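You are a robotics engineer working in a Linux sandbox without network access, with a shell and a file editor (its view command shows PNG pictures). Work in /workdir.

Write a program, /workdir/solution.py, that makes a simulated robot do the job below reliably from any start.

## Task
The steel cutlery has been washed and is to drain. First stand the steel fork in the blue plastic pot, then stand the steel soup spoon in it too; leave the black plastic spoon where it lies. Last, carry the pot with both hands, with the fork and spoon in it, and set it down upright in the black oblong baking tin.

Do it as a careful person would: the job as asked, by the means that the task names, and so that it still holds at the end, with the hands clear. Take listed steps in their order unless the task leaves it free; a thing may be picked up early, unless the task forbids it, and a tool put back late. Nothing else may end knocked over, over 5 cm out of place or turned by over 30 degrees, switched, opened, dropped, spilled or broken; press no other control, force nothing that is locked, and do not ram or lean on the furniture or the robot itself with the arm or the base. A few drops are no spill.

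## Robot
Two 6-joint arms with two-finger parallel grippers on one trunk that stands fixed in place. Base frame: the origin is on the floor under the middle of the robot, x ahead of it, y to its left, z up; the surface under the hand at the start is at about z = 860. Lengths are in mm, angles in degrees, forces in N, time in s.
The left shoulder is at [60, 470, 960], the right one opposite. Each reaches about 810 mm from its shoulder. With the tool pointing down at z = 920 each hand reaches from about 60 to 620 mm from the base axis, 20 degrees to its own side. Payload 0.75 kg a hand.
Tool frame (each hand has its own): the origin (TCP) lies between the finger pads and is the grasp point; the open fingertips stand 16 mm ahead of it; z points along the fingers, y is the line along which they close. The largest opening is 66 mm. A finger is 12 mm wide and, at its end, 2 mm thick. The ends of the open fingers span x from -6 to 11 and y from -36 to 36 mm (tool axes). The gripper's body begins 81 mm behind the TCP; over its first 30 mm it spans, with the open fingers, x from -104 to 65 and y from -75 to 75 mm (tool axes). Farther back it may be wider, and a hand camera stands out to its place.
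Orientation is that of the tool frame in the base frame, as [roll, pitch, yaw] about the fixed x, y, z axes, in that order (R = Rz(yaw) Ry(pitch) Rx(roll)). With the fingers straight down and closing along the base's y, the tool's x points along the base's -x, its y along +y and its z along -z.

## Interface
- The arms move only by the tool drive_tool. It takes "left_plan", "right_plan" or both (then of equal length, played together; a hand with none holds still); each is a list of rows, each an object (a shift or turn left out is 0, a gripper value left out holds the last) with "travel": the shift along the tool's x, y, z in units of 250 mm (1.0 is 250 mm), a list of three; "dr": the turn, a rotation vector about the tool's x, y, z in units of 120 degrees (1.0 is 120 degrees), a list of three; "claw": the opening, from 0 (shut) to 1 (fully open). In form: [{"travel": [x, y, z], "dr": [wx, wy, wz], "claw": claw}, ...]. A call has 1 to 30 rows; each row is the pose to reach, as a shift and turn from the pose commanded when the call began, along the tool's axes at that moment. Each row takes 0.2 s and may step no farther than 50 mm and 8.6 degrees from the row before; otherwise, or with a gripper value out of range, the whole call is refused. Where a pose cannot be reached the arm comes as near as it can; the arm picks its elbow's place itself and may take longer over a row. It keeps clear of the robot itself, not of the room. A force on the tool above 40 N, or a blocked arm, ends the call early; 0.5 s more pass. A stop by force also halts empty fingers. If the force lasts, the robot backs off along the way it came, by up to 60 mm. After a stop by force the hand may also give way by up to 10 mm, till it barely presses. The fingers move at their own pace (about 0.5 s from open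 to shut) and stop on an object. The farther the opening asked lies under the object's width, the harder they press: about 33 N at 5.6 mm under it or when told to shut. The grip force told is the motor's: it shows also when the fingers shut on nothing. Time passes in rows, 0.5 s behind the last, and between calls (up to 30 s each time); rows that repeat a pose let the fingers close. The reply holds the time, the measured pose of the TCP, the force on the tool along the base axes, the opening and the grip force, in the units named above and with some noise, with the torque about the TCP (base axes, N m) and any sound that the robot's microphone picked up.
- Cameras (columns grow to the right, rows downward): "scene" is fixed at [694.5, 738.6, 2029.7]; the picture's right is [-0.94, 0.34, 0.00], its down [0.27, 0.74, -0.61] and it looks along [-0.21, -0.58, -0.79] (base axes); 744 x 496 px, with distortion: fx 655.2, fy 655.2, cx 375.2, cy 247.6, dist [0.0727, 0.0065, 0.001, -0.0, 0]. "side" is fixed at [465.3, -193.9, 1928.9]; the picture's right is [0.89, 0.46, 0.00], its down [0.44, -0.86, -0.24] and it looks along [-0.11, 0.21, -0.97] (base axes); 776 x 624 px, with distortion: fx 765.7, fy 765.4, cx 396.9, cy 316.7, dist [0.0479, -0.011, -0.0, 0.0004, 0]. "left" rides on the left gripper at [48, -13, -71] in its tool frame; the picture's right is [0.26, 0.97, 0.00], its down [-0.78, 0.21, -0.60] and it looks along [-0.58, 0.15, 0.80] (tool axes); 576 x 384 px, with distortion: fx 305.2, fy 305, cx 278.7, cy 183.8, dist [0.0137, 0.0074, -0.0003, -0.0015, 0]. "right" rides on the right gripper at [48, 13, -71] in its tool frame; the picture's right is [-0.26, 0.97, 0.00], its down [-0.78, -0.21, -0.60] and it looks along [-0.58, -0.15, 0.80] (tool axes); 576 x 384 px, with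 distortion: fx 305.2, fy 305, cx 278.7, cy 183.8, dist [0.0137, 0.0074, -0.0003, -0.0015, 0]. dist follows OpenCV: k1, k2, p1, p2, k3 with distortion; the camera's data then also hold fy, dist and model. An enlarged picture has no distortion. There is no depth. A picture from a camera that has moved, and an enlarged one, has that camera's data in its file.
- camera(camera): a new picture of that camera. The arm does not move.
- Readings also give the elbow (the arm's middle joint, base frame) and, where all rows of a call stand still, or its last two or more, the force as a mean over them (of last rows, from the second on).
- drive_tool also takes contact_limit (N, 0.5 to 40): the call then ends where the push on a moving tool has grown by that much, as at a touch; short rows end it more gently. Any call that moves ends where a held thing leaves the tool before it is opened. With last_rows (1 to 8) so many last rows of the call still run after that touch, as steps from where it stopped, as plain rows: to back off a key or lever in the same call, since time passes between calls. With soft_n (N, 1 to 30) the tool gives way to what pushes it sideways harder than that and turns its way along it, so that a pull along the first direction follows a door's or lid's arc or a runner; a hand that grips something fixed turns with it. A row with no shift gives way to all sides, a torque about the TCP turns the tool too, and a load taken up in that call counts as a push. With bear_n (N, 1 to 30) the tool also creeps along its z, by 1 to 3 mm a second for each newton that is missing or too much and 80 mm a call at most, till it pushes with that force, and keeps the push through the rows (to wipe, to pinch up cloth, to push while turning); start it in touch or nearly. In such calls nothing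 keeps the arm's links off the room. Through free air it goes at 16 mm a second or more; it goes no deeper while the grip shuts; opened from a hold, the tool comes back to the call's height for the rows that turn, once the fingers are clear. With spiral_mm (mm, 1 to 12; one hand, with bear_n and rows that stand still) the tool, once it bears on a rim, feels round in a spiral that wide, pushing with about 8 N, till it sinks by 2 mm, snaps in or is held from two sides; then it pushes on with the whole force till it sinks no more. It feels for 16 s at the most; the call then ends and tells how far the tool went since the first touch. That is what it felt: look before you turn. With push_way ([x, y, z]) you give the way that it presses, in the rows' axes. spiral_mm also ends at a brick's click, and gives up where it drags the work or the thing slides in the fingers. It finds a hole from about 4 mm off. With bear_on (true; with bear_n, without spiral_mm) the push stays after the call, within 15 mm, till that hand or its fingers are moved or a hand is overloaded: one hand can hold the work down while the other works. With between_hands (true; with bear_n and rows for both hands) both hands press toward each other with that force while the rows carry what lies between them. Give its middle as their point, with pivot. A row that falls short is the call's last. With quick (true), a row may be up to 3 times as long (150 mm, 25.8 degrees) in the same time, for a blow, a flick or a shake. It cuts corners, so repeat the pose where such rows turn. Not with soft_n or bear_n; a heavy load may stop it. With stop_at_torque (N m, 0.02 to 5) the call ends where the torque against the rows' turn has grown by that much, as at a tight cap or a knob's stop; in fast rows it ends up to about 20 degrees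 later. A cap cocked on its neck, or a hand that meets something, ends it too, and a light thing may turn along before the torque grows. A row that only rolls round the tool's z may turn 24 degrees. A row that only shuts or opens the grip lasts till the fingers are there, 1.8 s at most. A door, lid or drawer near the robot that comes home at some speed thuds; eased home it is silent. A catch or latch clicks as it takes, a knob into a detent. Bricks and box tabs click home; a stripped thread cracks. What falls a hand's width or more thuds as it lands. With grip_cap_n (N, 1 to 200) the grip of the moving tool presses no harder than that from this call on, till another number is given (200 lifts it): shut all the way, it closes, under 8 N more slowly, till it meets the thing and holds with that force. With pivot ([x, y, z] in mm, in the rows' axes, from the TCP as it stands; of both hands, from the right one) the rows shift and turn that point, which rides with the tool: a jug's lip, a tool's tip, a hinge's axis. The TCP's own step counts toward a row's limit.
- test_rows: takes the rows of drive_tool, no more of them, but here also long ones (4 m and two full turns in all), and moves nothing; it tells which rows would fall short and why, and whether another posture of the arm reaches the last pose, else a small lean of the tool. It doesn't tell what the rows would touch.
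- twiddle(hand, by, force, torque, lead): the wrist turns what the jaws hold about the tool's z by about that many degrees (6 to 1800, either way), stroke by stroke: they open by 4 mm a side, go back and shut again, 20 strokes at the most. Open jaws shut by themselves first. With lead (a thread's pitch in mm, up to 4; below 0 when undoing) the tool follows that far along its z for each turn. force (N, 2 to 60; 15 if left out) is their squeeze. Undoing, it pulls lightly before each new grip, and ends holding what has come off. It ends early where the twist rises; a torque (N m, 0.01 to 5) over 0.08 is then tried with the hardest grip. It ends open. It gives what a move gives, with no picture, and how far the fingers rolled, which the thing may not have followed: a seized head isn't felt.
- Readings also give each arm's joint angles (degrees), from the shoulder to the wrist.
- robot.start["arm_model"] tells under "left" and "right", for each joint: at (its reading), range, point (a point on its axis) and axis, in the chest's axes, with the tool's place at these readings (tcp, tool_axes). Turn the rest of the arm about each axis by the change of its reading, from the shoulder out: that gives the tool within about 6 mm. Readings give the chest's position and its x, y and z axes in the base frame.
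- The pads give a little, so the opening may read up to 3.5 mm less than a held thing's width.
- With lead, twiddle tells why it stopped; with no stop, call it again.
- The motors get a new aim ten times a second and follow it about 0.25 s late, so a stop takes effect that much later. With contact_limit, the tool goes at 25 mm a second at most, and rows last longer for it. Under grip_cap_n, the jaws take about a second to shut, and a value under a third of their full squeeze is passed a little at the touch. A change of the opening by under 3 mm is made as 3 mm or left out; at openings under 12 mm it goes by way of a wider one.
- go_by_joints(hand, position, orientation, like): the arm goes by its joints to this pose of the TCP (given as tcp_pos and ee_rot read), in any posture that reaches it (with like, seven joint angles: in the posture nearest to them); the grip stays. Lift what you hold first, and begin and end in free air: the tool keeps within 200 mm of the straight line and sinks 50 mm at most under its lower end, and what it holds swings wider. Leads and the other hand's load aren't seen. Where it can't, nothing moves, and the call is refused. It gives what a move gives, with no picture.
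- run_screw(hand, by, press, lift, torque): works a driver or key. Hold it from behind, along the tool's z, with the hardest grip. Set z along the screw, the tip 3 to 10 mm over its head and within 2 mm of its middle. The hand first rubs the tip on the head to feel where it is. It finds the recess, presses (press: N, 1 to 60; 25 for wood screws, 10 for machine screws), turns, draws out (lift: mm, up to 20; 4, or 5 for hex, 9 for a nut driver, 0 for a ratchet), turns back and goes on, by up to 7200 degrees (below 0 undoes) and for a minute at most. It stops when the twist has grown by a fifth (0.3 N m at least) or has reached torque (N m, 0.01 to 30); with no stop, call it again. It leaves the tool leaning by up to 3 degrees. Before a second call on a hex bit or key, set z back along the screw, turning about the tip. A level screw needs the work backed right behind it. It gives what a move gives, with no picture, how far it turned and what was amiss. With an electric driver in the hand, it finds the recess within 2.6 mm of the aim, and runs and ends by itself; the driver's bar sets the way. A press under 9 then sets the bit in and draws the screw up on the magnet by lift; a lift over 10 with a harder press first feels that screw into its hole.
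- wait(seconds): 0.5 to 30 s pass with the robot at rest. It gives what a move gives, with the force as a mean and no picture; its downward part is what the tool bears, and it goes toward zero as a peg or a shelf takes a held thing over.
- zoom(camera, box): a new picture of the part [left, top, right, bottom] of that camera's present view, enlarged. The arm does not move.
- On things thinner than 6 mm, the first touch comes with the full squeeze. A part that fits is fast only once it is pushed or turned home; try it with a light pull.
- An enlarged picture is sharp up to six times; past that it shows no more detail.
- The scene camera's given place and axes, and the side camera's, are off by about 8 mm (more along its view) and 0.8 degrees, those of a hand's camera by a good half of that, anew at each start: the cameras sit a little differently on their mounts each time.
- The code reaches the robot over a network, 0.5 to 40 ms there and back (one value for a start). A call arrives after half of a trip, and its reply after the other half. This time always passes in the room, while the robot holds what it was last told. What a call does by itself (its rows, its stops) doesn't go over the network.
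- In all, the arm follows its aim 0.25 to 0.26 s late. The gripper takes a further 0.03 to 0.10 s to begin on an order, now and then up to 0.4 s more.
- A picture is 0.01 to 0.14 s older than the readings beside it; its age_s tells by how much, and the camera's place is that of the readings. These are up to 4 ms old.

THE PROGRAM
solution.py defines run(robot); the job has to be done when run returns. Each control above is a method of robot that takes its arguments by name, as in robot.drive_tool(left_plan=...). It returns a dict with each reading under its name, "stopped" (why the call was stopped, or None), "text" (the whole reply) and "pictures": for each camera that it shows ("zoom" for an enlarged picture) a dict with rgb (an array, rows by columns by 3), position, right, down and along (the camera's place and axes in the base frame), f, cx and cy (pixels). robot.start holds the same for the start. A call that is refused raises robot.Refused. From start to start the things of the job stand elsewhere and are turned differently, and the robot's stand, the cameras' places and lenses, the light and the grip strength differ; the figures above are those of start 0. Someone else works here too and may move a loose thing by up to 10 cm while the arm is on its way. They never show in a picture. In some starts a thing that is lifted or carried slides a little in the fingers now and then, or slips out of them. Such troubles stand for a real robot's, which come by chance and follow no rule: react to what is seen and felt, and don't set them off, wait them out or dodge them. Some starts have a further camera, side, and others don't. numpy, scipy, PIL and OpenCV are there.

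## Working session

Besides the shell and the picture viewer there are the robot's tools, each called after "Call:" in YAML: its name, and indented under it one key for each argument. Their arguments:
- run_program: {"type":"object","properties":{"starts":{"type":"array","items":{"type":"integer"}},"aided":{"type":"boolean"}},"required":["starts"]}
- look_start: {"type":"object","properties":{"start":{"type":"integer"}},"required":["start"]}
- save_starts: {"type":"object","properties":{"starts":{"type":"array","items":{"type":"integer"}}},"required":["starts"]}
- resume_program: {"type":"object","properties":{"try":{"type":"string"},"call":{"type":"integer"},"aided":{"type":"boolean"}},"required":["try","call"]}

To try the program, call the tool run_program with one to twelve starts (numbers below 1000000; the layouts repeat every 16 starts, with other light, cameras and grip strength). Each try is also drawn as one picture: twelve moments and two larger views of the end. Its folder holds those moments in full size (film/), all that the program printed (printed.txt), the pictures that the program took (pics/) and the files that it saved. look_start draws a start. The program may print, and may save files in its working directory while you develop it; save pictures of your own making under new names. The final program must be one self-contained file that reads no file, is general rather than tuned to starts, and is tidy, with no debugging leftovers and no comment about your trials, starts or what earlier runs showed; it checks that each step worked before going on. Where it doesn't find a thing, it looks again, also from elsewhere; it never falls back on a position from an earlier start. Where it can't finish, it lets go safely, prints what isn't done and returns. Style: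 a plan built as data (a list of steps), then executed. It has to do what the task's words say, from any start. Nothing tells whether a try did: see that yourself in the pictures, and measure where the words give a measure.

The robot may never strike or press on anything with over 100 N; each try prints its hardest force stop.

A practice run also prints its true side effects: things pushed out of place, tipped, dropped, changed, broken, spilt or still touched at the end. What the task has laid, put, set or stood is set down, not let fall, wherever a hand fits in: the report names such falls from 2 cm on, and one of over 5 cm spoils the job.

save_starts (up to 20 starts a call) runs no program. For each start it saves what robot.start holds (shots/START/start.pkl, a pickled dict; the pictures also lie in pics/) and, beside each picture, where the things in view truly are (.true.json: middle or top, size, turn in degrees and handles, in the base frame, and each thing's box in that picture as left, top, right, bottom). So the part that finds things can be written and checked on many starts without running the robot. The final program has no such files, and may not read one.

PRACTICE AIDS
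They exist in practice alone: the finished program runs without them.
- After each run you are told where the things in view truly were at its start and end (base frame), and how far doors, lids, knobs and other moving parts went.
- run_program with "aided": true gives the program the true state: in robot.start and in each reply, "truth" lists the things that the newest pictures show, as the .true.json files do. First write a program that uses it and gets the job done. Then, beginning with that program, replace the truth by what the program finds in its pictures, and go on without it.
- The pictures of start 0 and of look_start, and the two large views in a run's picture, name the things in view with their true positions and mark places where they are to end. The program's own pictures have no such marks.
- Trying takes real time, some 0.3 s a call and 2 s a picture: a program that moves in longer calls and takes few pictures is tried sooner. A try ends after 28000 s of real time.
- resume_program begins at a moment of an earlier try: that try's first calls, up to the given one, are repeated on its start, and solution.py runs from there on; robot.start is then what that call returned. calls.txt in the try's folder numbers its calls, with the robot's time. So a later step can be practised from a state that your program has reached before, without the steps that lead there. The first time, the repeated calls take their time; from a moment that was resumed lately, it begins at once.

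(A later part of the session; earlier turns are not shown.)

```bash
cd /workdir && sed -n 1,480p src/d_job.py
```

```text
# ---------------------------------------------------------------- looking round

PARK = (120.0, 330.0, 1075.0)                  # the left hand's place; the right one's mirrors it
WAIT = (310.0, 340.0, 1130.0)                  # with a piece of cutlery in it
LOOKOUTS = ((190.0, 200.0, 0.0), (190.0, 30.0, 0.0), (340.0, 120.0, 0.0), (200.0, 300.0, 35.0))   # x, y, heading
LOOKOUT_Z = 1150.0
CLEAR_Z = 1060.0


class Job:
    """What the robot knows of the state of its work."""

    def __init__(self, robot):
        self.rig = Rig(robot)
        self.room = Room()
        self.held = None           # the piece of cutlery in a hand
        self.carry = None          # the pot between both hands
        self.pot_let_go = False
        self.pot_in_tin = False
        self.vain_grasps = []      # those tried since a piece was last picked up

    def free_arms(self):
        return [arm for arm in self.rig.arms.values() if not self.carry and not self.load_of(arm)]

    def load_of(self, arm):
        return [self.held.points()] if self.held and self.held.arm is arm else []

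    def rivals_of(self, kind):
        """The other pieces that may still lie on the counter."""
        return [other for other in OUTLINES if other != kind and other not in self.room.standing]


def mirrored_pose(arm, x, y, z, heading, pitch=0.0):
    return Pose(np.array([x, -arm.side * y, z]), pointing(-arm.side * heading, pitch))


def park(job, arm):
    """Take a hand out of the fixed cameras' way; with a load, it stays over the counter."""
    goal = mirrored_pose(arm, *(WAIT if job.load_of(arm) else PARK), -67.0)
    if norm(arm.forward(arm.aim).at - goal.at) > 15.0:
        job.rig.rise(arm, goal.at[2] - 15.0)
        job.rig.travel(arm, goal, job.room, job.load_of(arm))
        job.rig.anchor(arm)


def viewpoints(job):
    """Views of the counter, one after another: the fixed cameras', then the free hands' from high up."""
    rig = job.rig
    rig.wide = {camera: rig.look(camera) for camera in rig.fixed_cameras}
    yield from rig.wide.items()
    for arm in job.free_arms():
        for x, y, heading in LOOKOUTS:
            rig.travel(arm, mirrored_pose(arm, x, y, LOOKOUT_Z, heading, 10.0), job.room, claw=1.0)
            yield arm.hand, rig.look(arm.hand)
        park(job, arm)


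def sight(job, camera, view, kinds):
    """Where one view shows the pot, the tin and these pieces of cutlery."""
    pot = find_pot(view)
    hidden = [pot.place(POT_BODY)] if pot else []
    seen = {"pot": pot, "tin": find_tin(view.without(hidden, 2))}
    for kind in kinds:
        for guess in piece_places(view.without(hidden, 2), kind, WORK_AREA):
            surround = guess.place(box_points((-35, 225), (-40, 40), (0, 0), pitch=300))
            close = (camera in job.rig.wide and job.rig.look_closely(camera, surround)) or view
            seen[kind] = recognise(close.without(hidden, 4), kind, guess, job.rivals_of(kind))
            if seen[kind]:
                break
    return {name: pose for name, pose in seen.items() if pose}


def survey(job, needed, sought=(), glanced=()):
    """Look from one viewpoint after another till the things needed and sought are found; those glanced for
    are only looked for meanwhile.  What is seen of the pot and the tin goes into job.room."""
    for arm in job.rig.arms.values():
        park(job, arm)
    found = {}
    for camera, view in viewpoints(job):
        kinds = [kind for kind in (*needed, *sought, *glanced) if kind in OUTLINES and kind not in found]
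        seen = sight(job, camera, view, kinds)
        shift = found["pot"].at - seen["pot"].at if "pot" in found and "pot" in seen else np.zeros(3)
        found = {name: pose.shifted(shift) for name, pose in seen.items()} | found
        job.room.pot, job.room.tin = found.get("pot", job.room.pot), found.get("tin", job.room.tin)
        if all(name in found for name in (*needed, *sought)):
            break
    for arm in job.rig.arms.values():
        park(job, arm)
    missing = [name for name in needed if name not in found]
    if missing:
        raise Setback("cannot find the " + " or the ".join(missing))
    return found


def check_pot_has_stayed(job):
    """Raise a Setback if a fixed camera shows blue near the pot where the survey had none."""
    for camera, before in job.rig.wide.items():
        near = before.silhouette(job.room.pot.place(POT_BODY * [3.6, 3.6, 1.0])) > 0
        known = cv2.dilate(is_blue(before.rgb).astype(np.uint8), np.ones((9, 9), np.uint8)) > 0
        fresh = is_blue(job.rig.look(camera).rgb) & near & ~known
        if fresh.sum() > 0.08 * before.silhouette(job.room.pot.place(POT_BODY)).sum():
            raise Setback("the pot has been moved")


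def penalty(value, wanted, scale):
    """A cost that grows quickly as a value falls short of what is wanted."""
    return (np.maximum(wanted - value, 0.0) / scale) ** 2


def cramp(arm, poses):
    """A cost for coming near the joints' limits; infinite beyond them."""
    leeway = arm.leeway(poses)
    return penalty(leeway, 12.0, 7.0) if leeway > 3.0 else np.inf


def overreach(stretch):
    """A cost for a long reach, where the joints' friction reads as a large force."""
    return np.where(stretch < 590.0, penalty(520.0, stretch, 26.0), np.inf)


def strain(arm, poses):
    return cramp(arm, poses) + overreach(max(arm.stretch(pose) for pose in poses))


def cheapest(options):
    """Of pairs of a cost and a choice, the one that costs least; the choice is None if none can be done."""
    cost, choice = min(options, key=lambda option: option[0], default=(np.inf, None))
    return cost, choice if np.isfinite(cost) else None


def swept(poses, points):
    """Where points on the tool pass on the straight ways from pose to pose."""
    return np.vstack([begin.toward(end, share).place(points) for begin, end in zip(poses, poses[1:])
                      for share in (0.25, 0.5, 0.75, 1.0)])


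# ---------------------------------------------------------------- picking up the cutlery

PICK_GAP = 36.0
TOUCH_GAP = 27.0
HANDLE_GAPS = (2.0, 19.0)                      # what the opening reads with a handle between the fingers
PINCHES = (28, 35, 42, 49, 56, 80, 100, 118)   # from the end of the handle; the pot's depth allows up to 60
DETOUR = 16.0                                  # the cost of laying a piece down elsewhere first
FINGER_END = np.array([3.1, 0.0, FINGERTIP])


@dataclass
class Grasp:
    """A pinch across a lying handle, with the piece's head in the hand camera's view."""
    arm: Arm
    along: float         # from the end of the handle
    pitch: float
    skew: float = 0.0    # for where the wrist cannot turn all the way; the pads then turn the piece
    slant: float = 1.0   # 1 to come from behind the handle, which shows its end better; 0 to come straight down

    def in_hand(self, piece):
        return replace(self, skew=0.0).tool(piece).inverse().then(piece)

    def tool(self, piece, height=0.0, back=0.0):
        axes = pointing(piece.heading + self.skew, self.pitch)
        corner = 5.3 * abs(np.sin(np.radians(self.pitch)))
        end = piece.place([self.along, 0, 0]) - level(piece.heading) * back + UP * (height + corner - PIECE_TOP)
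        return Pose(end - axes @ FINGER_END, axes)

    def lookout(self, piece, height, pitch, slant):
        """A pose from which the whole piece is seen, swung toward the shoulder where the arm is too short."""
        back = slant * (30.0 + height * (0.3 + np.tan(np.radians(pitch))))
        tool = replace(self, pitch=pitch).tool(piece, height, back)
        point = piece.place([self.along, 0, 0])
        hinge = level(heading_of(self.arm.shoulder - point) + 90.0)
        poses = [Pose(point, turn(*hinge * angle)).then(tool.shifted(-point)) for angle in range(0, 31, 5)]
        return next((pose for pose in poses if self.arm.stretch(pose) < 530.0), poses[-1])

    def approach(self, piece):
        """The poses of the three looks on the way down, and that of the pinch."""
        return [self.lookout(piece, 150.0, 0.0, 1.0), self.lookout(piece, 45.0, min(self.pitch, 10.0), self.slant),
                self.tool(piece, 18.0), self.tool(piece)]

    def arc(self, piece):
        """Poses that come down round a piece's tip to just over the pinch, drawing the tip along a little."""
        radius, angles = PIECE_LENGTH - self.along, np.radians(range(75, -1, -15))
        arc = [self.tool(piece, 20.0 + radius * np.sin(angle), 1.2 * radius * (np.cos(angle) - 1)) for angle in angles]
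        return [arc[0].shifted(70.0 * UP), *arc]


@dataclass
class Held:
    kind: str
    arm: Arm
    in_hand: Pose
    swung: bool = False  # so far that its place in the fingers is not known

    @property
    def pinch(self):
        return self.in_hand.inverse().place(FINGER_END) * [1, 0, 0]

    def moved(self, swing, slide=0.0):
        """Its place in the hand, square between the pads, if its head sinks by this angle and it slides on so far."""
        x, _, z = self.in_hand.axes[:, 0]
        axes = about("y", np.degrees(np.arctan2(-z, x)) + swing)
        return Pose(self.in_hand.place(self.pinch) * [1, 0, 1] + axes @ ([slide, 0, 0] - self.pinch), axes)

    def points(self):
        points = box_points((0, PIECE_LENGTH), (-15, 15), (0, 0), pitch=20)
        return np.vstack([self.moved(swing).place(points) for swing in ((0, 35, 70, 105) if self.swung else (0,))])


def choose_grasp(arms, piece, room, vain, clutter=np.zeros((0, 2))):
    """The grasp that keeps best clear of other things and is unlike vain ones.  Unless there is none such,
    it lets the hand go on into the pot."""
    options, hand = [], hand_points(PICK_GAP)
    for arm, along, pitch, skew, slant in product(arms, PINCHES, range(-30, 41, 10), (0, -11, 11), (1, 0)):
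        grasp = Grasp(arm, along, pitch, skew, slant)
        beside = outside(np.abs(clutter[:, 0] - along) - 7.0, np.abs(clutter[:, 1]) - PICK_GAP / 2 - 5.0)
        cost = abs(along - 42) / 20 + abs(pitch - 10) / 15 + penalty(pitch, 0, 15) + abs(skew) / 4 + (1 - slant) / 2
        cost += sum((other.arm is arm) * 15 / (15 + abs(other.pitch - pitch)) for other in vain)
        options.append((cost + penalty(beside.min(initial=99.0), 7.0, 7.0) + DETOUR * (along > 60), grasp))
    least, best = np.inf, None
    for cost, grasp in sorted(options, key=lambda option: option[0]):
        if cost >= least:
            break
        poses = grasp.approach(piece)
        cost += strain(grasp.arm, poses)
        if cost < least:
            clearance = room.clearance(swept(poses, hand)).min()
            cost += penalty(clearance, 24.0, 7.5) if clearance > 3.0 else np.inf
        if cost < least and grasp.along <= 60:
            cost += min(choose_heading(grasp.arm, grasp.in_hand(piece), room)[0], DETOUR)
        least, best = cheapest([(least, best), (cost, grasp)])
    if not best:
        raise Setback("no hand can get at the handle")
    return best


def lying(piece, along):
    """A fitted piece laid level about the place where it is to be gripped."""
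    return Pose(piece.place([along, 0, 0]), turn(0, 0, piece.heading)).then(Pose(np.array([-along, 0.0, 0.0])))


def is_about_at(piece, expected):
    return norm(middle_of(piece) - middle_of(expected)) < 60.0 and abs(wrapped(piece.heading - expected.heading)) < 15.0


def home_in(job, kind):
    """Bring a hand just over a piece's handle, looking again at each height."""
    rig, vain = job.rig, list(job.vain_grasps)
    expected = survey(job, ("pot", kind))[kind]
    grasp = choose_grasp(rig.arms.values(), expected, job.room, vain)
    job.vain_grasps.append(grasp)
    arm = grasp.arm
    rig.travel(arm, grasp.approach(expected)[0], job.room, claw=1.0)
    view = rig.look(arm.hand)
    places = piece_places(view, kind, area_round(middle_of(expected), 170.0))
    pieces = (recognise(view, kind, guess, job.rivals_of(kind)) for guess in places)
    piece = next((piece for piece in pieces if piece and is_about_at(piece, expected)), None)
    if not piece:
        raise Setback(f"the {kind} is not where it was seen")
    piece = lying(piece, grasp.along)
    grasp = choose_grasp([arm], piece, job.room.shifted(piece.at - expected.at), vain, clutter_beside(view, piece))
    for stage, spread in ((1, (15, 15, 8, 2, 3, 5)), (2, (2, 8, 2, 2, 3, 3))):
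        check_pot_has_stayed(job)
        rig.settle({arm: grasp.approach(piece)[stage]}, claw=PICK_GAP / FULL_GAP)
        view = rig.look(arm.hand)
        fits = [fit_piece(view, kind, piece.then(Pose(np.array([x, y, 0.0]))), spread)
                for x, y in product((0.0, -spread[0], spread[0]), (0.0, -10.0, 10.0))]
        piece = best_of(fits, seen=0.4, support=0.68)
        if not piece:
            raise Setback(f"the {kind} is no longer under the hand")
        piece = lying(piece, grasp.along)
    return grasp, piece


def pick_up(job, kind):
    rig = job.rig
    grasp, piece = home_in(job, kind)
    arm = grasp.arm
    missing = arm.forward(arm.aim).at - arm.pose.at
    rig.move({arm: grasp.tool(piece, 8.0).shifted(missing)}, step=5.0, claw=TOUCH_GAP / FULL_GAP)
    if not rig.lower_to_touch([arm], 30.0):
        raise Setback("the fingers did not find the counter")
    rig.hover(arm, 0.6)
    job.held = Held(kind, arm, grasp.in_hand(piece))
    rig.grip([arm], 0.0)
    check_grip(job)
    job.vain_grasps.clear()
    rig.move({arm: arm.forward(arm.aim).shifted(70.0 * UP)}, step=12.0)
    check_grip(job)


def check_grip(job):
    """Raise a Setback if the fingers have shut on nothing.  A piece lost over the pot may stand in it."""
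    held, arm = job.held, job.held.arm
    if arm.gap > HANDLE_GAPS[1]:
        job.rig.grip([arm], 0.0)
    if arm.gap < HANDLE_GAPS[0]:
        job.held = None
        head = arm.pose.then(held.in_hand).place([PIECE_LENGTH, 0, 0])
        if norm((head - job.room.pot.at)[:2]) < 2.0 * POT_RADIUS and arm.pose.at[2] > COUNTER_Z + POT_HEIGHT:
            job.rig.rise(arm, LOOKOUT_Z, step=12.0)
            note_standing(job, held.kind, heading_of(arm.pose.axes[:, 2]), doubtful=True)
        raise Setback(f"the {held.kind} is not in the hand")


def choose_rest(job):
    """The way down to the barest place on the counter that the hand with the piece reaches with ease."""
    held = job.held
    places = [on_counter(x, y, heading, PIECE_TOP).shifted(-level(heading) * PIECE_LENGTH / 2)
              for x, y, heading in product(range(280, 491, 30), range(-300, 301, 30), range(-120, 121, 20))]
    lines = [place.place(box_points((0, PIECE_LENGTH + 15.0), (0, 0), (0, 0), pitch=8)) for place in places]
    costs = penalty(Overhead(job.rig.wide["scene"], WORK_AREA, 0.0, 2.0).room_at(lines).min(1), 60.0, 11.0)
    grasp, body = Grasp(held.arm, held.pinch[0], 40.0), np.vstack([hand_points(PICK_GAP), held.points()])
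    least, best = np.inf, None
    for cost, place in sorted(zip(costs, places), key=lambda option: option[0]):
        if cost >= least:
            break
        poses = grasp.arc(place)
        cost += strain(held.arm, poses)
        if cost < least:
            cost += penalty(job.room.clearance(np.vstack([pose.place(body) for pose in poses])).min(), 50.0, 12.0)
        least, best = cheapest([(least, best), (cost, poses)])
    if not best:
        raise Setback(f"there is no place for the {held.kind}")
    return best


def lay_down(job):
    """Lay the piece that is held on the counter.  Coming down in an arc folds it back if it has swung."""
    rig, held, arm = job.rig, job.held, job.held.arm
    survey(job, ("pot",))
    check_grip(job)
    above, *arc = choose_rest(job)
    rig.travel(arm, above, job.room, [held.points()])
    for pose in arc:
        rig.move({arm: pose}, step=12.0, hold=0)
    rig.lower_to_touch([arm], 45.0)
    rig.grip([arm], PICK_GAP / FULL_GAP)
    job.held = None


# ---------------------------------------------------------------- standing the cutlery in the pot

FRONT_X = 280.0                                # a piece is held beyond this, so as to be over the counter
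SEATS = ((16.0, 0.0), (20.0, -24.0))           # for the first and second piece: its lean, and its tip's place


def insertion(in_hand, pot, heading, count):
    """Tool poses that put a piece head first into the pot, leaning toward the heading, away from the hand:
    with its tip over the pot's mouth, within it, and on its floor."""
    lean, seat = SEATS[count]
    axes = turn(0, 0, heading + 180.0) @ turn(0, 90.0 - lean, 0)
    places = ((-2.0, POT_HEIGHT + 22.0), (0.25 * seat - 2.0, POT_HEIGHT - 25.0), (seat, POT_FLOOR))
    tips = [pot.at + level(heading) * ahead + UP * height for ahead, height in places]
    return [Pose(tip - axes[:, 0] * PIECE_LENGTH, axes).then(in_hand.inverse()) for tip in tips]


def choose_heading(arm, in_hand, room):
    """The cost and heading of the best insertion.  The handles are to lean one way, clear of the hands."""
    wished = next(iter(room.standing.values()), 0.0)
    options, points = [], hand_points(PICK_GAP)
    for heading in range(-90, 91, 15):
        poses = insertion(in_hand, room.pot, heading, len(room.standing))
        cost = abs(wrapped(heading - wished)) / 25 + strain(arm, poses)
        if np.isfinite(cost):
            hand = poses[-1].place(points)
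            clearance = min(replace(room, standing={}).clearance(hand).min(), hand[:, 2].min() - COUNTER_Z)
            options.append((cost + penalty(clearance, 16.0, 5.0) if clearance > 4.0 else np.inf, heading))
    return cheapest(options)


def find_load(view, held):
    """The held piece's place in the hand; None if it has swung too far from the last known one to be sure of."""
    known = held.arm.pose.then(held.in_hand)
    fits = [fit_outline(view, held.arm.pose.then(held.moved(swing, slide)), piece_border(held.kind), any_edge,
                        (6, 0.5, 1, 2, 4, 0.8), (4, 2.5, 1.5), held.pinch)
            for swing, slide in product(range(-7, 43, 7), (0, -10, 10))]
    fit = max((fit for fit in fits if fit.good(0.25, 0.58)), default=None,
              key=lambda fit: fit.support + 0.15 * fit.contrast - norm(middle_of(fit.pose) - middle_of(known)) / 220)
    if fit and known.inverse().then(fit.pose).tilt < 19.0:
        return held.arm.pose.inverse().then(fit.pose)
    return None


def look_at_load(job):
    """A view from the hand that holds a piece, from which the piece's place in the fingers is renewed."""
    held, arm = job.held, job.held.arm
    check_grip(job)
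    view = job.rig.look(arm.hand)
    in_hand = find_load(view, held)
    if not in_hand:
        held.swung = True
        raise Setback(f"the {held.kind} has swung in the fingers")
    held.in_hand = in_hand
    return view.without([arm.pose.then(held.in_hand).place(part) for part in PIECE_PARTS[held.kind]], 4)


def upright_about(pot, height):
    """A fitted pot stood upright about the point of its axis at this height."""
    return Pose(pot.place([0, 0, height]) - UP * height)


def pot_lookout(job, view, mouth, heading):
    """A pose near the one over the pot's mouth from which the camera sees the pot past the fingers."""
    arm = job.held.arm
    body = np.vstack([job.held.points(), hand_points(arm.gap)])
    marks = job.room.pot.place(np.vstack([ring(POT_RADIUS + 28.0, POT_HEIGHT, 48), POT_BODY[::4]]))
    options = []
    for dip, back, aside, up in product(range(0, 76, 15), range(0, 151, 50), range(-120, 121, 30), (25, 60)):
        shift = level(heading + 90.0) * aside - level(heading) * back + UP * up
        pose = Pose(mouth.at + shift, mouth.axes @ turn(0, -dip, 0))
        seen = sample(view.clear, view.project(arm.pose.then(pose.inverse()).place(marks))[None]).mean()
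        if seen > 0.25:
            cost = norm(shift) / 800 + dip / 400 + strain(arm, [pose, pose.toward(mouth, 0.5), mouth]) / 20
            cost += penalty(middle_of(pose.then(job.held.in_hand))[0], FRONT_X, 90.0)
            options.append((cost - min(seen, 0.7), pose))
    for cost, pose in sorted(options, key=lambda option: option[0]):
        clearances = (job.room.clearance(points).min() for points in
                      (pose.place(body), swept([pose, pose.toward(mouth, 0.7)], body)))
        if np.isfinite(cost) and all(gap > least for gap, least in zip(clearances, (25.0, 12.0))):
            return pose
    return mouth.shifted(40.0 * UP - 30.0 * level(heading))


def check_pot_is_at(job, view, pot):
    """Raise a Setback, with the hand drawn up and the pot found anew, unless the view shows the pot there."""
    if pot is None or pot_mismatch(view, pot) > 0.3:
        job.rig.rise(job.held.arm, LOOKOUT_Z + 20.0, step=12.0)
        survey(job, ("pot",))
        raise Setback("the pot is not under the hand")


def note_standing(job, kind, heading, doubtful=False):
    """Count a piece that has left the hand at the pot as standing in it, unless it is seen lying.
    Where there is doubt, or no new handle shows over the rim, it is sought from every viewpoint."""
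    job.room.standing[kind], before = heading, job.rig.wide
    found = survey(job, ("pot",), glanced=[kind])
    shows = any(new_over_rim(before[camera], view, job.room.pot) > 220.0 for camera, view in job.rig.wide.items())
    if kind in found or ((doubtful or not shows) and kind in survey(job, ("pot",), sought=[kind])):
        del job.room.standing[kind]
        raise Setback(f"the {kind} lies beside the pot")


def stand_in_pot(job, kind):
    rig, held, arm, count = job.rig, job.held, job.held.arm, len(job.room.standing)
    rig.grip([arm], 0.0)
    check_grip(job)
    head_z = arm.pose.then(held.in_hand).place([PIECE_LENGTH, 0, 0])[2]
    rig.rise(arm, max(CLEAR_Z, arm.pose.at[2] + COUNTER_Z + POT_HEIGHT + 30.0 - head_z))
    view = None if held.swung else look_at_load(job)
    heading = choose_heading(arm, held.in_hand, job.room)[1]
    if held.swung or heading is None:
        lay_down(job)
        raise Setback(f"this grip on the {kind} will not do")
    mouth = insertion(held.in_hand, job.room.pot, heading, count)[0]
    rig.travel(arm, pot_lookout(job, view, mouth, heading), job.room, [held.points()])
    view = look_at_load(job)
    pot = pot_near(view, job.room.pot)
    check_pot_is_at(job, view, pot)
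    pot = upright_about(pot, POT_HEIGHT)
    for stage, step in ((0, 20.0), (1, 10.0)):
        for _ in range(3):
            rig.settle({arm: insertion(held.in_hand, pot, heading, count)[stage]}, step=step, within=4.0)
            view = look_at_load(job)
            pot = upright_about(pot_by_rim(view, pot) or pot, POT_HEIGHT)
            check_pot_is_at(job, view, pot)
            tip = arm.pose.then(held.in_hand).place([PIECE_LENGTH, 0, 0])
            if norm((tip - pot.at)[:2]) < 20.0:
                break
    missing = arm.forward(arm.aim).at - arm.pose.at
    rig.move({arm: insertion(held.in_hand, pot, heading, count)[2].shifted(missing + 12.0 * UP)}, step=10.0)
    check_grip(job)
    rig.lower_to_touch([arm], 42.0)
    check_pot_is_at(job, look_at_load(job), pot)
    rig.grip([arm], PICK_GAP / FULL_GAP)
    job.held, job.room.standing[kind] = None, heading
    rig.move({arm: arm.forward(arm.aim).shifted(45.0 * UP - 40.0 * level(heading))}, step=12.0, claw=1.0)
    rig.move({arm: arm.forward(arm.aim).shifted(70.0 * UP)})
    note_standing(job, kind, heading)
```

```bash
cd /workdir && sed -n 480,840p src/d_job.py; cat src/z_dev.py build.sh mkres.sh tr.sh
```

```text
# ---------------------------------------------------------------- carrying the pot

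GRIP_HEIGHT = 85.0
GRIP_PITCH = 72.0
GRIP_REACH = 33.5          # how far from the pot's axis a hand's open fingertips meet its wall
SQUEEZE = 8.5              # ample for the pot's weight; much more would make it see-saw between the soft arms
LIFT = TIN_HEIGHT + 20.0
SLIDE_LIMIT = 10.0
STAND_OFF = 70.0
SPOT_RANGE = np.array([82.0, 54.0])            # how far from the tin's middle the pot may be set down


def cradle(pot, heading, back=0.0):
    """The tool pose in which both open fingertips touch the pot's wall, or stand so far back from it."""
    axes = pointing(heading, GRIP_PITCH)
    return pot.then(Pose(UP * GRIP_HEIGHT - level(heading) * (GRIP_REACH + back) - axes @ FINGER_END, axes))


@dataclass
class Carry:
    """The pot pressed between the fingertips of the two hands."""
    headings: dict       # from where each hand presses, in the pot's axes
    aims: dict           # the tool poses aimed at, in the pot's axes
    stood: dict          # the standing pot as each hand's camera showed it
    tins: dict           # the tin as each fixed camera showed it
    origin: Pose         # where the pot was taken, by the fixed cameras
    pot: Pose            # where it is meant to be, by the fixed cameras
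    offset: np.ndarray   # from a place by the fixed cameras to the same place by the arms' readings
    slid: float = 0.0    # how far the pot has slid down between the fingers
    above: float = 0.0   # how far it was last seen above where it is meant to be
    lifted: bool = False

    @property
    def across(self):
        """The way from the left hand to the right one."""
        left, right = self.headings.values()
        return self.pot.axes @ level(heading_of(level(left) - level(right)))

    @property
    def height(self):
        return self.pot.at[2] - COUNTER_Z

    def goals(self):
        return {arm: self.pot.shifted(self.offset).then(aim) for arm, aim in self.aims.items()}

    def misses(self):
        return np.array([arm.pose.at - goal.at for arm, goal in self.goals().items()])

    def trim(self, arm, shift):
        self.aims[arm] = self.aims[arm].shifted(np.clip(shift, -7.0, 7.0) @ self.pot.axes)

    def squeeze(self):
        for arm in self.headings:
            arm.push = -arm.side * SQUEEZE * self.across

    def relax(self, share):
        """Let the aims follow the hands where the pot holds them apart, so that only the squeeze bears on it."""
        left, right = self.misses()
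        for arm in self.headings:
            self.trim(arm, share / 2 * arm.side * (right - left) * [1, 1, 0])


def choose_spot(headings, pot, tin):
    """The cost and pose of the best spot in the tin: as near its middle as both arms reach with ease.
    The pot may be turned on the way, which lets the farther arm reach straighter."""
    grid = np.array(list(product(np.linspace(-1, 1, 9), np.linspace(-1, 1, 7))))
    places = tin.place(np.pad(grid * SPOT_RANGE, ((0, 0), (0, 1)))) * [1, 1, 0] + UP * COUNTER_Z
    begin, options = on_counter(*pot.at[:2], pot.heading), []
    for twist in (-30.0, -15.0, 0.0, 15.0, 30.0):
        costs = norm(grid) ** 2 + abs(twist) / 40
        for arm, heading in headings.items():
            tool = cradle(Pose(LIFT * UP), heading + twist)
            costs += overreach(arm.stretch(Pose(tool.at + places, tool.axes)))
        spot = Pose(places[costs.argmin()], turn(0, 0, twist))
        way = [begin.toward(spot, share).shifted(LIFT * UP) for share in np.linspace(0, 1, 6)] + [spot]
        cramps = (cramp(arm, [cradle(pose, heading) for pose in way] + [cradle(spot, heading, 40.0)])
                  for arm, heading in headings.items())
        options.append((costs.min() + sum(cramps), spot))
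    return cheapest(options)


def choose_headings(rig, room):
    """From where each hand is to come at the pot: as nearly opposite as the arms' reach allows."""
    options = []
    for left, right in product(range(-110, -39, 10), range(40, 111, 10)):
        headings = dict(zip(rig.arms.values(), (left, right)))
        cost = ((180 - right + left) / 36) ** 2 if 130 <= right - left <= 180 else np.inf
        for arm, heading in headings.items():
            back = cradle(room.pot, heading, STAND_OFF)
            cost += strain(arm, [back.shifted(110.0 * UP), back.shifted(55.0 * UP), back, cradle(room.pot, heading)])
        if np.isfinite(cost):
            options.append((cost + choose_spot(headings, room.pot, room.tin)[0], headings))
    headings = cheapest(options)[1]
    if not headings:
        raise Setback("the two hands cannot reach both the pot and the tin")
    return headings


def pot_in_cradle(rig, arm, back=0.0, slid=0.0):
    """The pot as a hand's camera shows it at the fingertips, or so far before them; or None."""
    view, expected = rig.look(arm.hand), arm.pose.then(cradle(Pose(np.zeros(3)), 0.0, back).inverse())
    fits = [fit_outline(view, expected.shifted(UP * z), body_border(POT_BODY), pot_edge, (5, 5, 8, 8, 8, 0.01),
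                        (12, 8, 5, 3, 2, 1.5), (0, 0, GRIP_HEIGHT)) for z in (-slid, -slid - 12.0)]
    return best_of(fits, seen=0.25, support=0.55)


def take_pot(job, _):
    rig = job.rig
    survey(job, ("pot", "tin"))
    headings = choose_headings(rig, job.room)
    pots = dict.fromkeys(headings, job.room.pot)
    for arm, heading in headings.items():
        rig.travel(arm, cradle(pots[arm], heading, STAND_OFF).shifted(110.0 * UP), job.room, claw=1.0)
    for back in (STAND_OFF, 30.0):
        check_pot_has_stayed(job)
        rig.settle({arm: cradle(pots[arm], heading, back) for arm, heading in headings.items()})
        for arm in headings:
            pot = pot_near(rig.look(arm.hand), pots[arm])
            if not pot:
                raise Setback(f"the pot is not before the {arm.hand} hand")
            pots[arm] = upright_about(pot, GRIP_HEIGHT)
    rig.settle({arm: cradle(pots[arm], heading, 10.0) for arm, heading in headings.items()}, step=8.0)
    stood = {arm: pot_in_cradle(rig, arm, 10.0) for arm in headings}
    if not all(stood.values()):
        back_away(rig, headings)
        raise Setback("the pot is not between the hands")
    tins = {camera: find_tin(view.without([job.room.pot.place(POT_BODY)], 4)) for camera, view in rig.wide.items()}
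    origin, middle = on_counter(*job.room.pot.at[:2]), np.mean([pot.at for pot in pots.values()], 0)
    aims = {arm: arm.forward(arm.aim).shifted(level(heading) * 8.0 - middle) for arm, heading in headings.items()}
    job.carry = carry = Carry(headings, aims, stood, tins, origin, origin, middle - origin.at)
    rig.move(carry.goals(), step=3.0)
    for _ in range(3):
        carry.relax(0.8)
        press_in_place(job)


def press_in_place(job):
    carry = job.carry
    carry.squeeze()
    for arm, goal in carry.goals().items():
        arm.aim = arm.line(goal, 10.0)[-1]             # not as a move, so that the friction stays taken up
    job.rig.move(carry.goals(), hold=2)


def back_away(rig, arms):
    for arm in arms:
        arm.aim, arm.push = arm.joints, np.zeros(3)
    for back, up in ((16.0, 0.0), (30.0, 20.0)):
        rig.move({arm: arm.forward(arm.aim).shifted(up * UP - back * level(heading_of(arm.pose.axes[:, 2])))
                  for arm in arms}, step=8.0, hold=0)


def let_go_of_pot(job):
    carry, job.carry, job.pot_let_go = job.carry, None, True
    job.room.pot = on_counter(*carry.pot.at[:2])
    back_away(job.rig, carry.headings)


def steady_pot(job):
    """Look at the pot from both hands, and trim their aims so that it hangs upright where it is meant to."""
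    carry = job.carry
    pots = {arm: pot for arm in carry.headings if (pot := pot_in_cradle(job.rig, arm, slid=carry.slid))}
    if not pots:
        left, right = carry.misses()
        if (left - right) @ carry.across < 7.0:
            return
        let_go_of_pot(job)
        raise Setback("the pot is no longer between the hands")
    carry.relax(0.6)
    tips = [pot.inverse().then(arm.pose).place(FINGER_END) for arm, pot in pots.items()]
    leans = [pot.axes[:, 2] - carry.pot.axes @ carry.stood[arm].axes[:, 2] for arm, pot in pots.items()]
    moves = [pot.place(UP * GRIP_HEIGHT) - carry.stood[arm].place(UP * GRIP_HEIGHT) for arm, pot in pots.items()]
    miss = carry.origin.at + np.mean(moves, 0) - carry.pot.at
    lean = np.mean(leans, 0) @ carry.across
    carry.slid, carry.above = np.mean(tips, 0)[2] - GRIP_HEIGHT, miss[2]
    for arm in carry.headings:
        carry.trim(arm, 0.45 * arm.side * GRIP_REACH * lean * UP - 0.5 * miss)


def shift_pot(job, pose, step):
    """One short move with the pot, and a look.  A stop ends the squeeze, so that is taken up again at once."""
    carry = job.carry
    carry.pot = pose
    carry.squeeze()
    try:
        job.rig.move(carry.goals(), step=step, hold=0)
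    except Setback:
        carry.pot = pose.shifted(carry.misses().mean(0))
        carry.relax(1.0)
        press_in_place(job)
        raise
    finally:
        steady_pot(job)


def move_pot(job, goal, stride, heedful=False):
    """Carry the pot straight to a pose.  If heedful, set it down should it slide while it is over the counter."""
    carry, begin = job.carry, job.carry.pot
    count = int(max(norm(goal.at - begin.at) / stride, abs(goal.heading - begin.heading) / 6.0)) + 1
    for share in np.linspace(0, 1, count + 1)[1:]:
        shift_pot(job, begin.toward(goal, share), stride / 4)
        beside_tin = Room(tin=job.room.tin).clearance(raised(carry.pot, 0.0).place(POT_BODY)).min() > 12.0
        if heedful and carry.slid > SLIDE_LIMIT and beside_tin:
            set_pot_down(job)
            raise Setback("it slides between the fingers")


def raised(pot, height):
    return on_counter(*pot.at[:2], pot.heading, height)


def check_tin_has_stayed(job):
    """Raise a Setback, with its new place noted, if a fixed camera shows the tin elsewhere past the arms."""
    carry = job.carry
    for camera, before in carry.tins.items():
        view = job.rig.look(camera).without([carry.pot.place(POT_BODY)], 6)
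        tin = before and (best_of([fit_tin(view, before, (8, 4, 3))], seen=0.25, support=0.82) or find_tin(view))
        if tin:
            twist = wrapped(2 * (tin.heading - before.heading)) / 2
            if norm(tin.at - before.at) < 12.0 and abs(twist) < 6.0:
                return
            job.room.tin = Pose(job.room.tin.at + tin.at - before.at, turn(0, 0, job.room.tin.heading + twist))
            carry.tins = {camera: tin}
            raise Setback("the tin has been moved")


def set_pot_down(job):
    """Lower the pot till it is seen not to follow any more, and let go."""
    carry = job.carry
    if carry.height > 20.0:
        move_pot(job, raised(carry.pot, 20.0), 12.0)
    while carry.height > -12.0:
        shift_pot(job, raised(carry.pot, carry.height - 4.0), 2.0)
        if carry.height < 8.0 and carry.above > 5.0:
            break
    let_go_of_pot(job)


def put_pot_back(job):
    move_pot(job, raised(job.carry.pot, LIFT), 12.0)
    move_pot(job, raised(job.carry.origin, LIFT), 28.0)
    set_pot_down(job)


def take_up_friction(job):
    """Raise each hand's aim till the hand begins to follow, so that neither runs ahead and tips the pot."""
    carry = job.carry
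    late = {arm: arm.pose.at[2] + 1.5 for arm in carry.headings}
    for _ in range(8):
        late = {arm: height for arm, height in late.items() if arm.pose.at[2] < height}
        if not late:
            break
        for arm in late:
            carry.trim(arm, 2.5 * UP)
        carry.squeeze()
        job.rig.move(carry.goals(), hold=0)


def lift_pot(job, _):
    carry = job.carry
    if carry.height < 1.0:
        take_up_friction(job)
    while carry.height < LIFT - 1.0:
        move_pot(job, raised(carry.pot, min(1.3 * carry.height + 7.0, LIFT)), 18.0, heedful=True)
    carry.lifted = True


def is_within(pot, tin, margin):
    return bool(np.all(np.abs(tin.inverse().place(pot.at)[:2]) < TIN_HALF - margin))


def carry_pot(job, _):
    """Carry the pot over the tin, unless it has got there before a setback, and lower it."""
    carry = job.carry
    if not is_within(carry.pot, job.room.tin, 58.0):
        spot = choose_spot(carry.headings, carry.pot, job.room.tin)[1]
        if not spot:
            put_pot_back(job)
            raise Setback("the tin is out of reach with this hold on the pot")
        if carry.height < LIFT - 6.0:
            move_pot(job, raised(carry.pot, LIFT), 14.0)
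        move_pot(job, raised(spot, LIFT), 28.0, heedful=True)
    for height in (TIN_HEIGHT + 5.0, 20.0):
        check_tin_has_stayed(job)
        if carry.height > height + 1.0:
            move_pot(job, raised(carry.pot, height), 12.0)
    check_tin_has_stayed(job)
    set_pot_down(job)


def look_over(job, _):
    found = survey(job, ("pot", "tin"))
    job.pot_in_tin = job.pot_let_go = is_within(found["pot"], found["tin"], 30.0)
    if not job.pot_in_tin:
        raise Setback("it stands elsewhere")


# ---------------------------------------------------------------- the plan

def is_taken_up(job, kind):
    return kind in job.room.standing or bool(job.held and job.held.kind == kind)


@dataclass(frozen=True)
class Step:
    says: str
    act: Callable
    thing: str
    done: Callable
    tries: int = 14


PLAN = [
    Step("pick up the fork", pick_up, "fork", is_taken_up),
    Step("stand the fork in the pot", stand_in_pot, "fork", lambda job, kind: kind in job.room.standing),
    Step("pick up the spoon", pick_up, "spoon", is_taken_up),
    Step("stand the spoon in the pot", stand_in_pot, "spoon", lambda job, kind: kind in job.room.standing),
    Step("take the pot in both hands", take_pot, "pot", lambda job, _: job.pot_let_go or job.carry),
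    Step("lift the pot", lift_pot, "pot", lambda job, _: job.pot_let_go or (job.carry and job.carry.lifted)),
    Step("set the pot down in the tin", carry_pot, "pot", lambda job, _: job.pot_let_go),
    Step("see the pot stand in the tin", look_over, "pot", lambda job, _: job.pot_in_tin, tries=6),
]


def steps_left(job):
    return [step for step in PLAN if not step.done(job, step.thing)]


def attempt(job, says, act, *arguments):
    try:
        act(job, *arguments)
    except (Setback, job.rig.robot.Refused) as setback:
        print(f"Could not {says}: {setback}.")
        job.rig.fixed_cameras.reverse()


def run(robot):
    """Always go on with the first step whose result does not hold, so that what was lost is done again."""
    job, tries = Job(robot), Counter()
    while steps_left(job):
        step = steps_left(job)[0]
        tries[step] += 1
        if tries[step] > step.tries:
            break
        attempt(job, step.says, step.act, step.thing)
    undone = "; ".join(step.says for step in steps_left(job))
    if job.held:
        attempt(job, f"lay the {job.held.kind} down", lay_down)
    for says, act in (("put the pot back", put_pot_back), ("set the pot down", set_pot_down)):
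        if job.carry:
            attempt(job, says, act)
    for arm in job.free_arms():
        attempt(job, f"take the {arm.hand} hand away", park, arm)
    print(f"Not done: {undone}." if undone else "The pot stands in the tin with the fork and the spoon in it.")


# ================================================================ DEV ONLY
import pickle as _pickle, traceback as _tb, sys as _sys
np.set_printoptions(precision=1, suppress=True, linewidth=200)
_real_run = run
_N = [0]
_LOG = open('trace.txt', 'w')
_print = print
def print(*a, **k):
    k.pop('file', None); _print(*a, file=_LOG, flush=True, **k)
    t = ' '.join(str(x) for x in a)
    if t.startswith(('Could not', 'Not done', 'The pot stands', 'STOP', 'SOUND', 'RESULT', 'Traceback')): _print(f'[{_N[0]}]', t[:1500] if t.startswith('Trace') else t[:230])
def _fmt(v):
    if isinstance(v, Pose): return f"<{v.at} h{v.heading:.0f} t{v.tilt:.1f}>"
    if isinstance(v, Fit): return f"Fit({_fmt(v.pose)} seen {v.seen:.2f} sup {v.support:.2f})"
    if isinstance(v, Grasp): return f"Grasp({v.arm.hand} s{v.along} a{v.pitch})"
    if isinstance(v, Arm): return v.hand
    if isinstance(v, dict): return '{' + ', '.join(f"{_fmt(k)}: {_fmt(x)}" for k, x in v.items()) + '}'
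    if isinstance(v, (tuple, list)): return '(' + ', '.join(_fmt(x) for x in v) + ')'
    if isinstance(v, float): return f"{v:.2f}"
    return str(v)[:60]
def _trace(name):
    f = globals()[name]
    def g(*a, **k):
        r = f(*a, **k)
        extra = ''
        if name == 'best_of':
            extra = _sys._getframe(1).f_code.co_name + ' ' + ' '.join(f"{x.seen:.2f}/{x.support:.2f}" for x in a[0])
        print(f"   [{_N[0]}] {name} {extra} {[x for x in a if isinstance(x, str)]} -> {_fmt(r)}")
        return r
    globals()[name] = g
for _n in ('best_of', 'recognise', 'survey', 'choose_grasp', 'choose_headings', 'pot_mismatch', 'pot_lookout', 'pot_by_rim', 'find_pot', 'new_over_rim'): _trace(_n)
_send = Rig.send
def _send2(self, rows, *a):
    try: _send(self, rows, *a)
    finally:
        f = _sys._getframe(2)
        names = []
        while f and f.f_code.co_name != 'attempt': names.append(f.f_code.co_name); f = f.f_back
        for arm in rows[0]:
            r = self.robot.last; aim = arm.forward(arm.aim)
            print(f"[{_N[0]}] t={r['time']} {'<'.join(names[:3])} {arm.hand[0]} n={len(rows)} p={arm.pose.at} d={arm.pose.at - aim.at} dR={turn_of(arm.pose.axes @ aim.axes.T)} F={r[arm.hand + '_contact_force']} gap={arm.gap} g={r[arm.hand + '_gripper_force']}" + (' ' + str(r.get('sound')) if r.get('sound') else ''))
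Rig.send = _send2
_steady = steady_pot
def steady_pot(job):
    c = job.carry; before = {a: p.at.copy() for a, p in c.aims.items()}
    _steady(job)
    print(f"   [{_N[0]}] steady meant={c.pot.at} h{c.pot.heading:.0f} force {c.above:.1f} slid {c.slid:.1f} trims", [(p.at - before[a]) @ c.pot.axes.T for a, p in c.aims.items()])
_attempt = attempt
def attempt(job, says, act, *a):
    print('==', says); _attempt(job, says, act, *a)
class _Proxy:
    def __init__(s, robot): s.r = robot; s.start = robot.start; s.Refused = robot.Refused; s.log = []; s.last = robot.start; s.truth = {}
    def __getattr__(s, name):
        def call(**k):
            _N[0] += 1
            try: r = getattr(s.r, name)(**k)
            except s.Refused as e:
                s.log.append((name, k, str(e))); raise
            s.log.append((name, k, r)); s.last = r
            if r.get('stopped'): print('STOP', r['text'][:400].replace('\n', ' | '))
            if 'heard' in r['text'] or 'sound' in r['text']: print('SOUND', [l for l in r['text'].split('\n') if 'heard' in l or 'sound' in l])
            if name in ('camera', 'zoom'):
                for t in r.get('truth') or []:
                    if t['name'] not in ('fork', 'soup spoon', 'salad spoon', 'cutlery pot', 'pie tin'): continue
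                    v = (t.get('centre'), t.get('yaw'), t.get('tilt'))
                    if s.truth.get(t['name']) != v:
                        s.truth[t['name']] = v; print(f"      TRUTH [{_N[0]}] {t['name']} {v} {t.get('foot_top_z')}")
            return r
        return call
def run(robot):
    p = _Proxy(robot)
    try: _real_run(p)
    except Exception: print(_tb.format_exc())
    if getattr(robot, 'replay', False) is not True:
        import io
        def slim(r):
            if not isinstance(r, dict) or not r.get('pictures'): return r
            return {**r, 'pictures': {c: {**q, 'rgb': cv2.imencode('.png', np.asarray(q['rgb']))[1] if False else None} for c, q in r['pictures'].items()}}
        _pickle.dump((slim(p.start), [(n, k, slim(r)) for n, k, r in p.log]), open('log.pkl', 'wb'))
#!/bin/bash
cd /workdir
if [ "$1" = final ]; then cat src/a_head.py src/b_vision.py src/c_arm.py src/d_job.py > solution.py
else cat src/a_head.py src/b_vision.py src/c_arm.py src/d_job.py src/z_dev.py > solution.py; fi
python3 -m py_compile solution.py && wc -l solution.py
#!/bin/bash
# mkres.sh RUN : dev build that begins with both pieces standing
./build.sh >/dev/null
python3 - "$1" <<'P' >> solution.py
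import pickle,sys,json
start,log=pickle.load(open(f'runs/{sys.argv[1]}/log.pkl','rb'))
print('_MODEL =',repr(json.loads(json.dumps(start['arm_model'],default=lambda o:o.tolist()))))
print('_CAMS =',list(start['pictures'])); print('_STANDING = {"fork": 0, "spoon": 0}')
print(open('tmp/resume_tail.py').read())
P
python3 -m py_compile solution.py
#!/bin/bash
# tr.sh run from to : the trace between two call numbers
python3 - "$@" <<'P'
import sys,re
run,a,b=sys.argv[1],int(sys.argv[2]),int(sys.argv[3]); skip=sys.argv[4] if len(sys.argv)>4 else 'lower_to_touch|hover'; n=0
for l in open(f'/workdir/runs/{run}/trace.txt'):
    m=re.search(r'\[(\d+)\] ',l[:22])
    if m: n=int(m.group(1))
    if a<=n<=b and not re.search(skip,l): print(re.sub(r' dR=\[.*?\]','',re.sub(r' +',' ',l.rstrip()))[:190])
P
```

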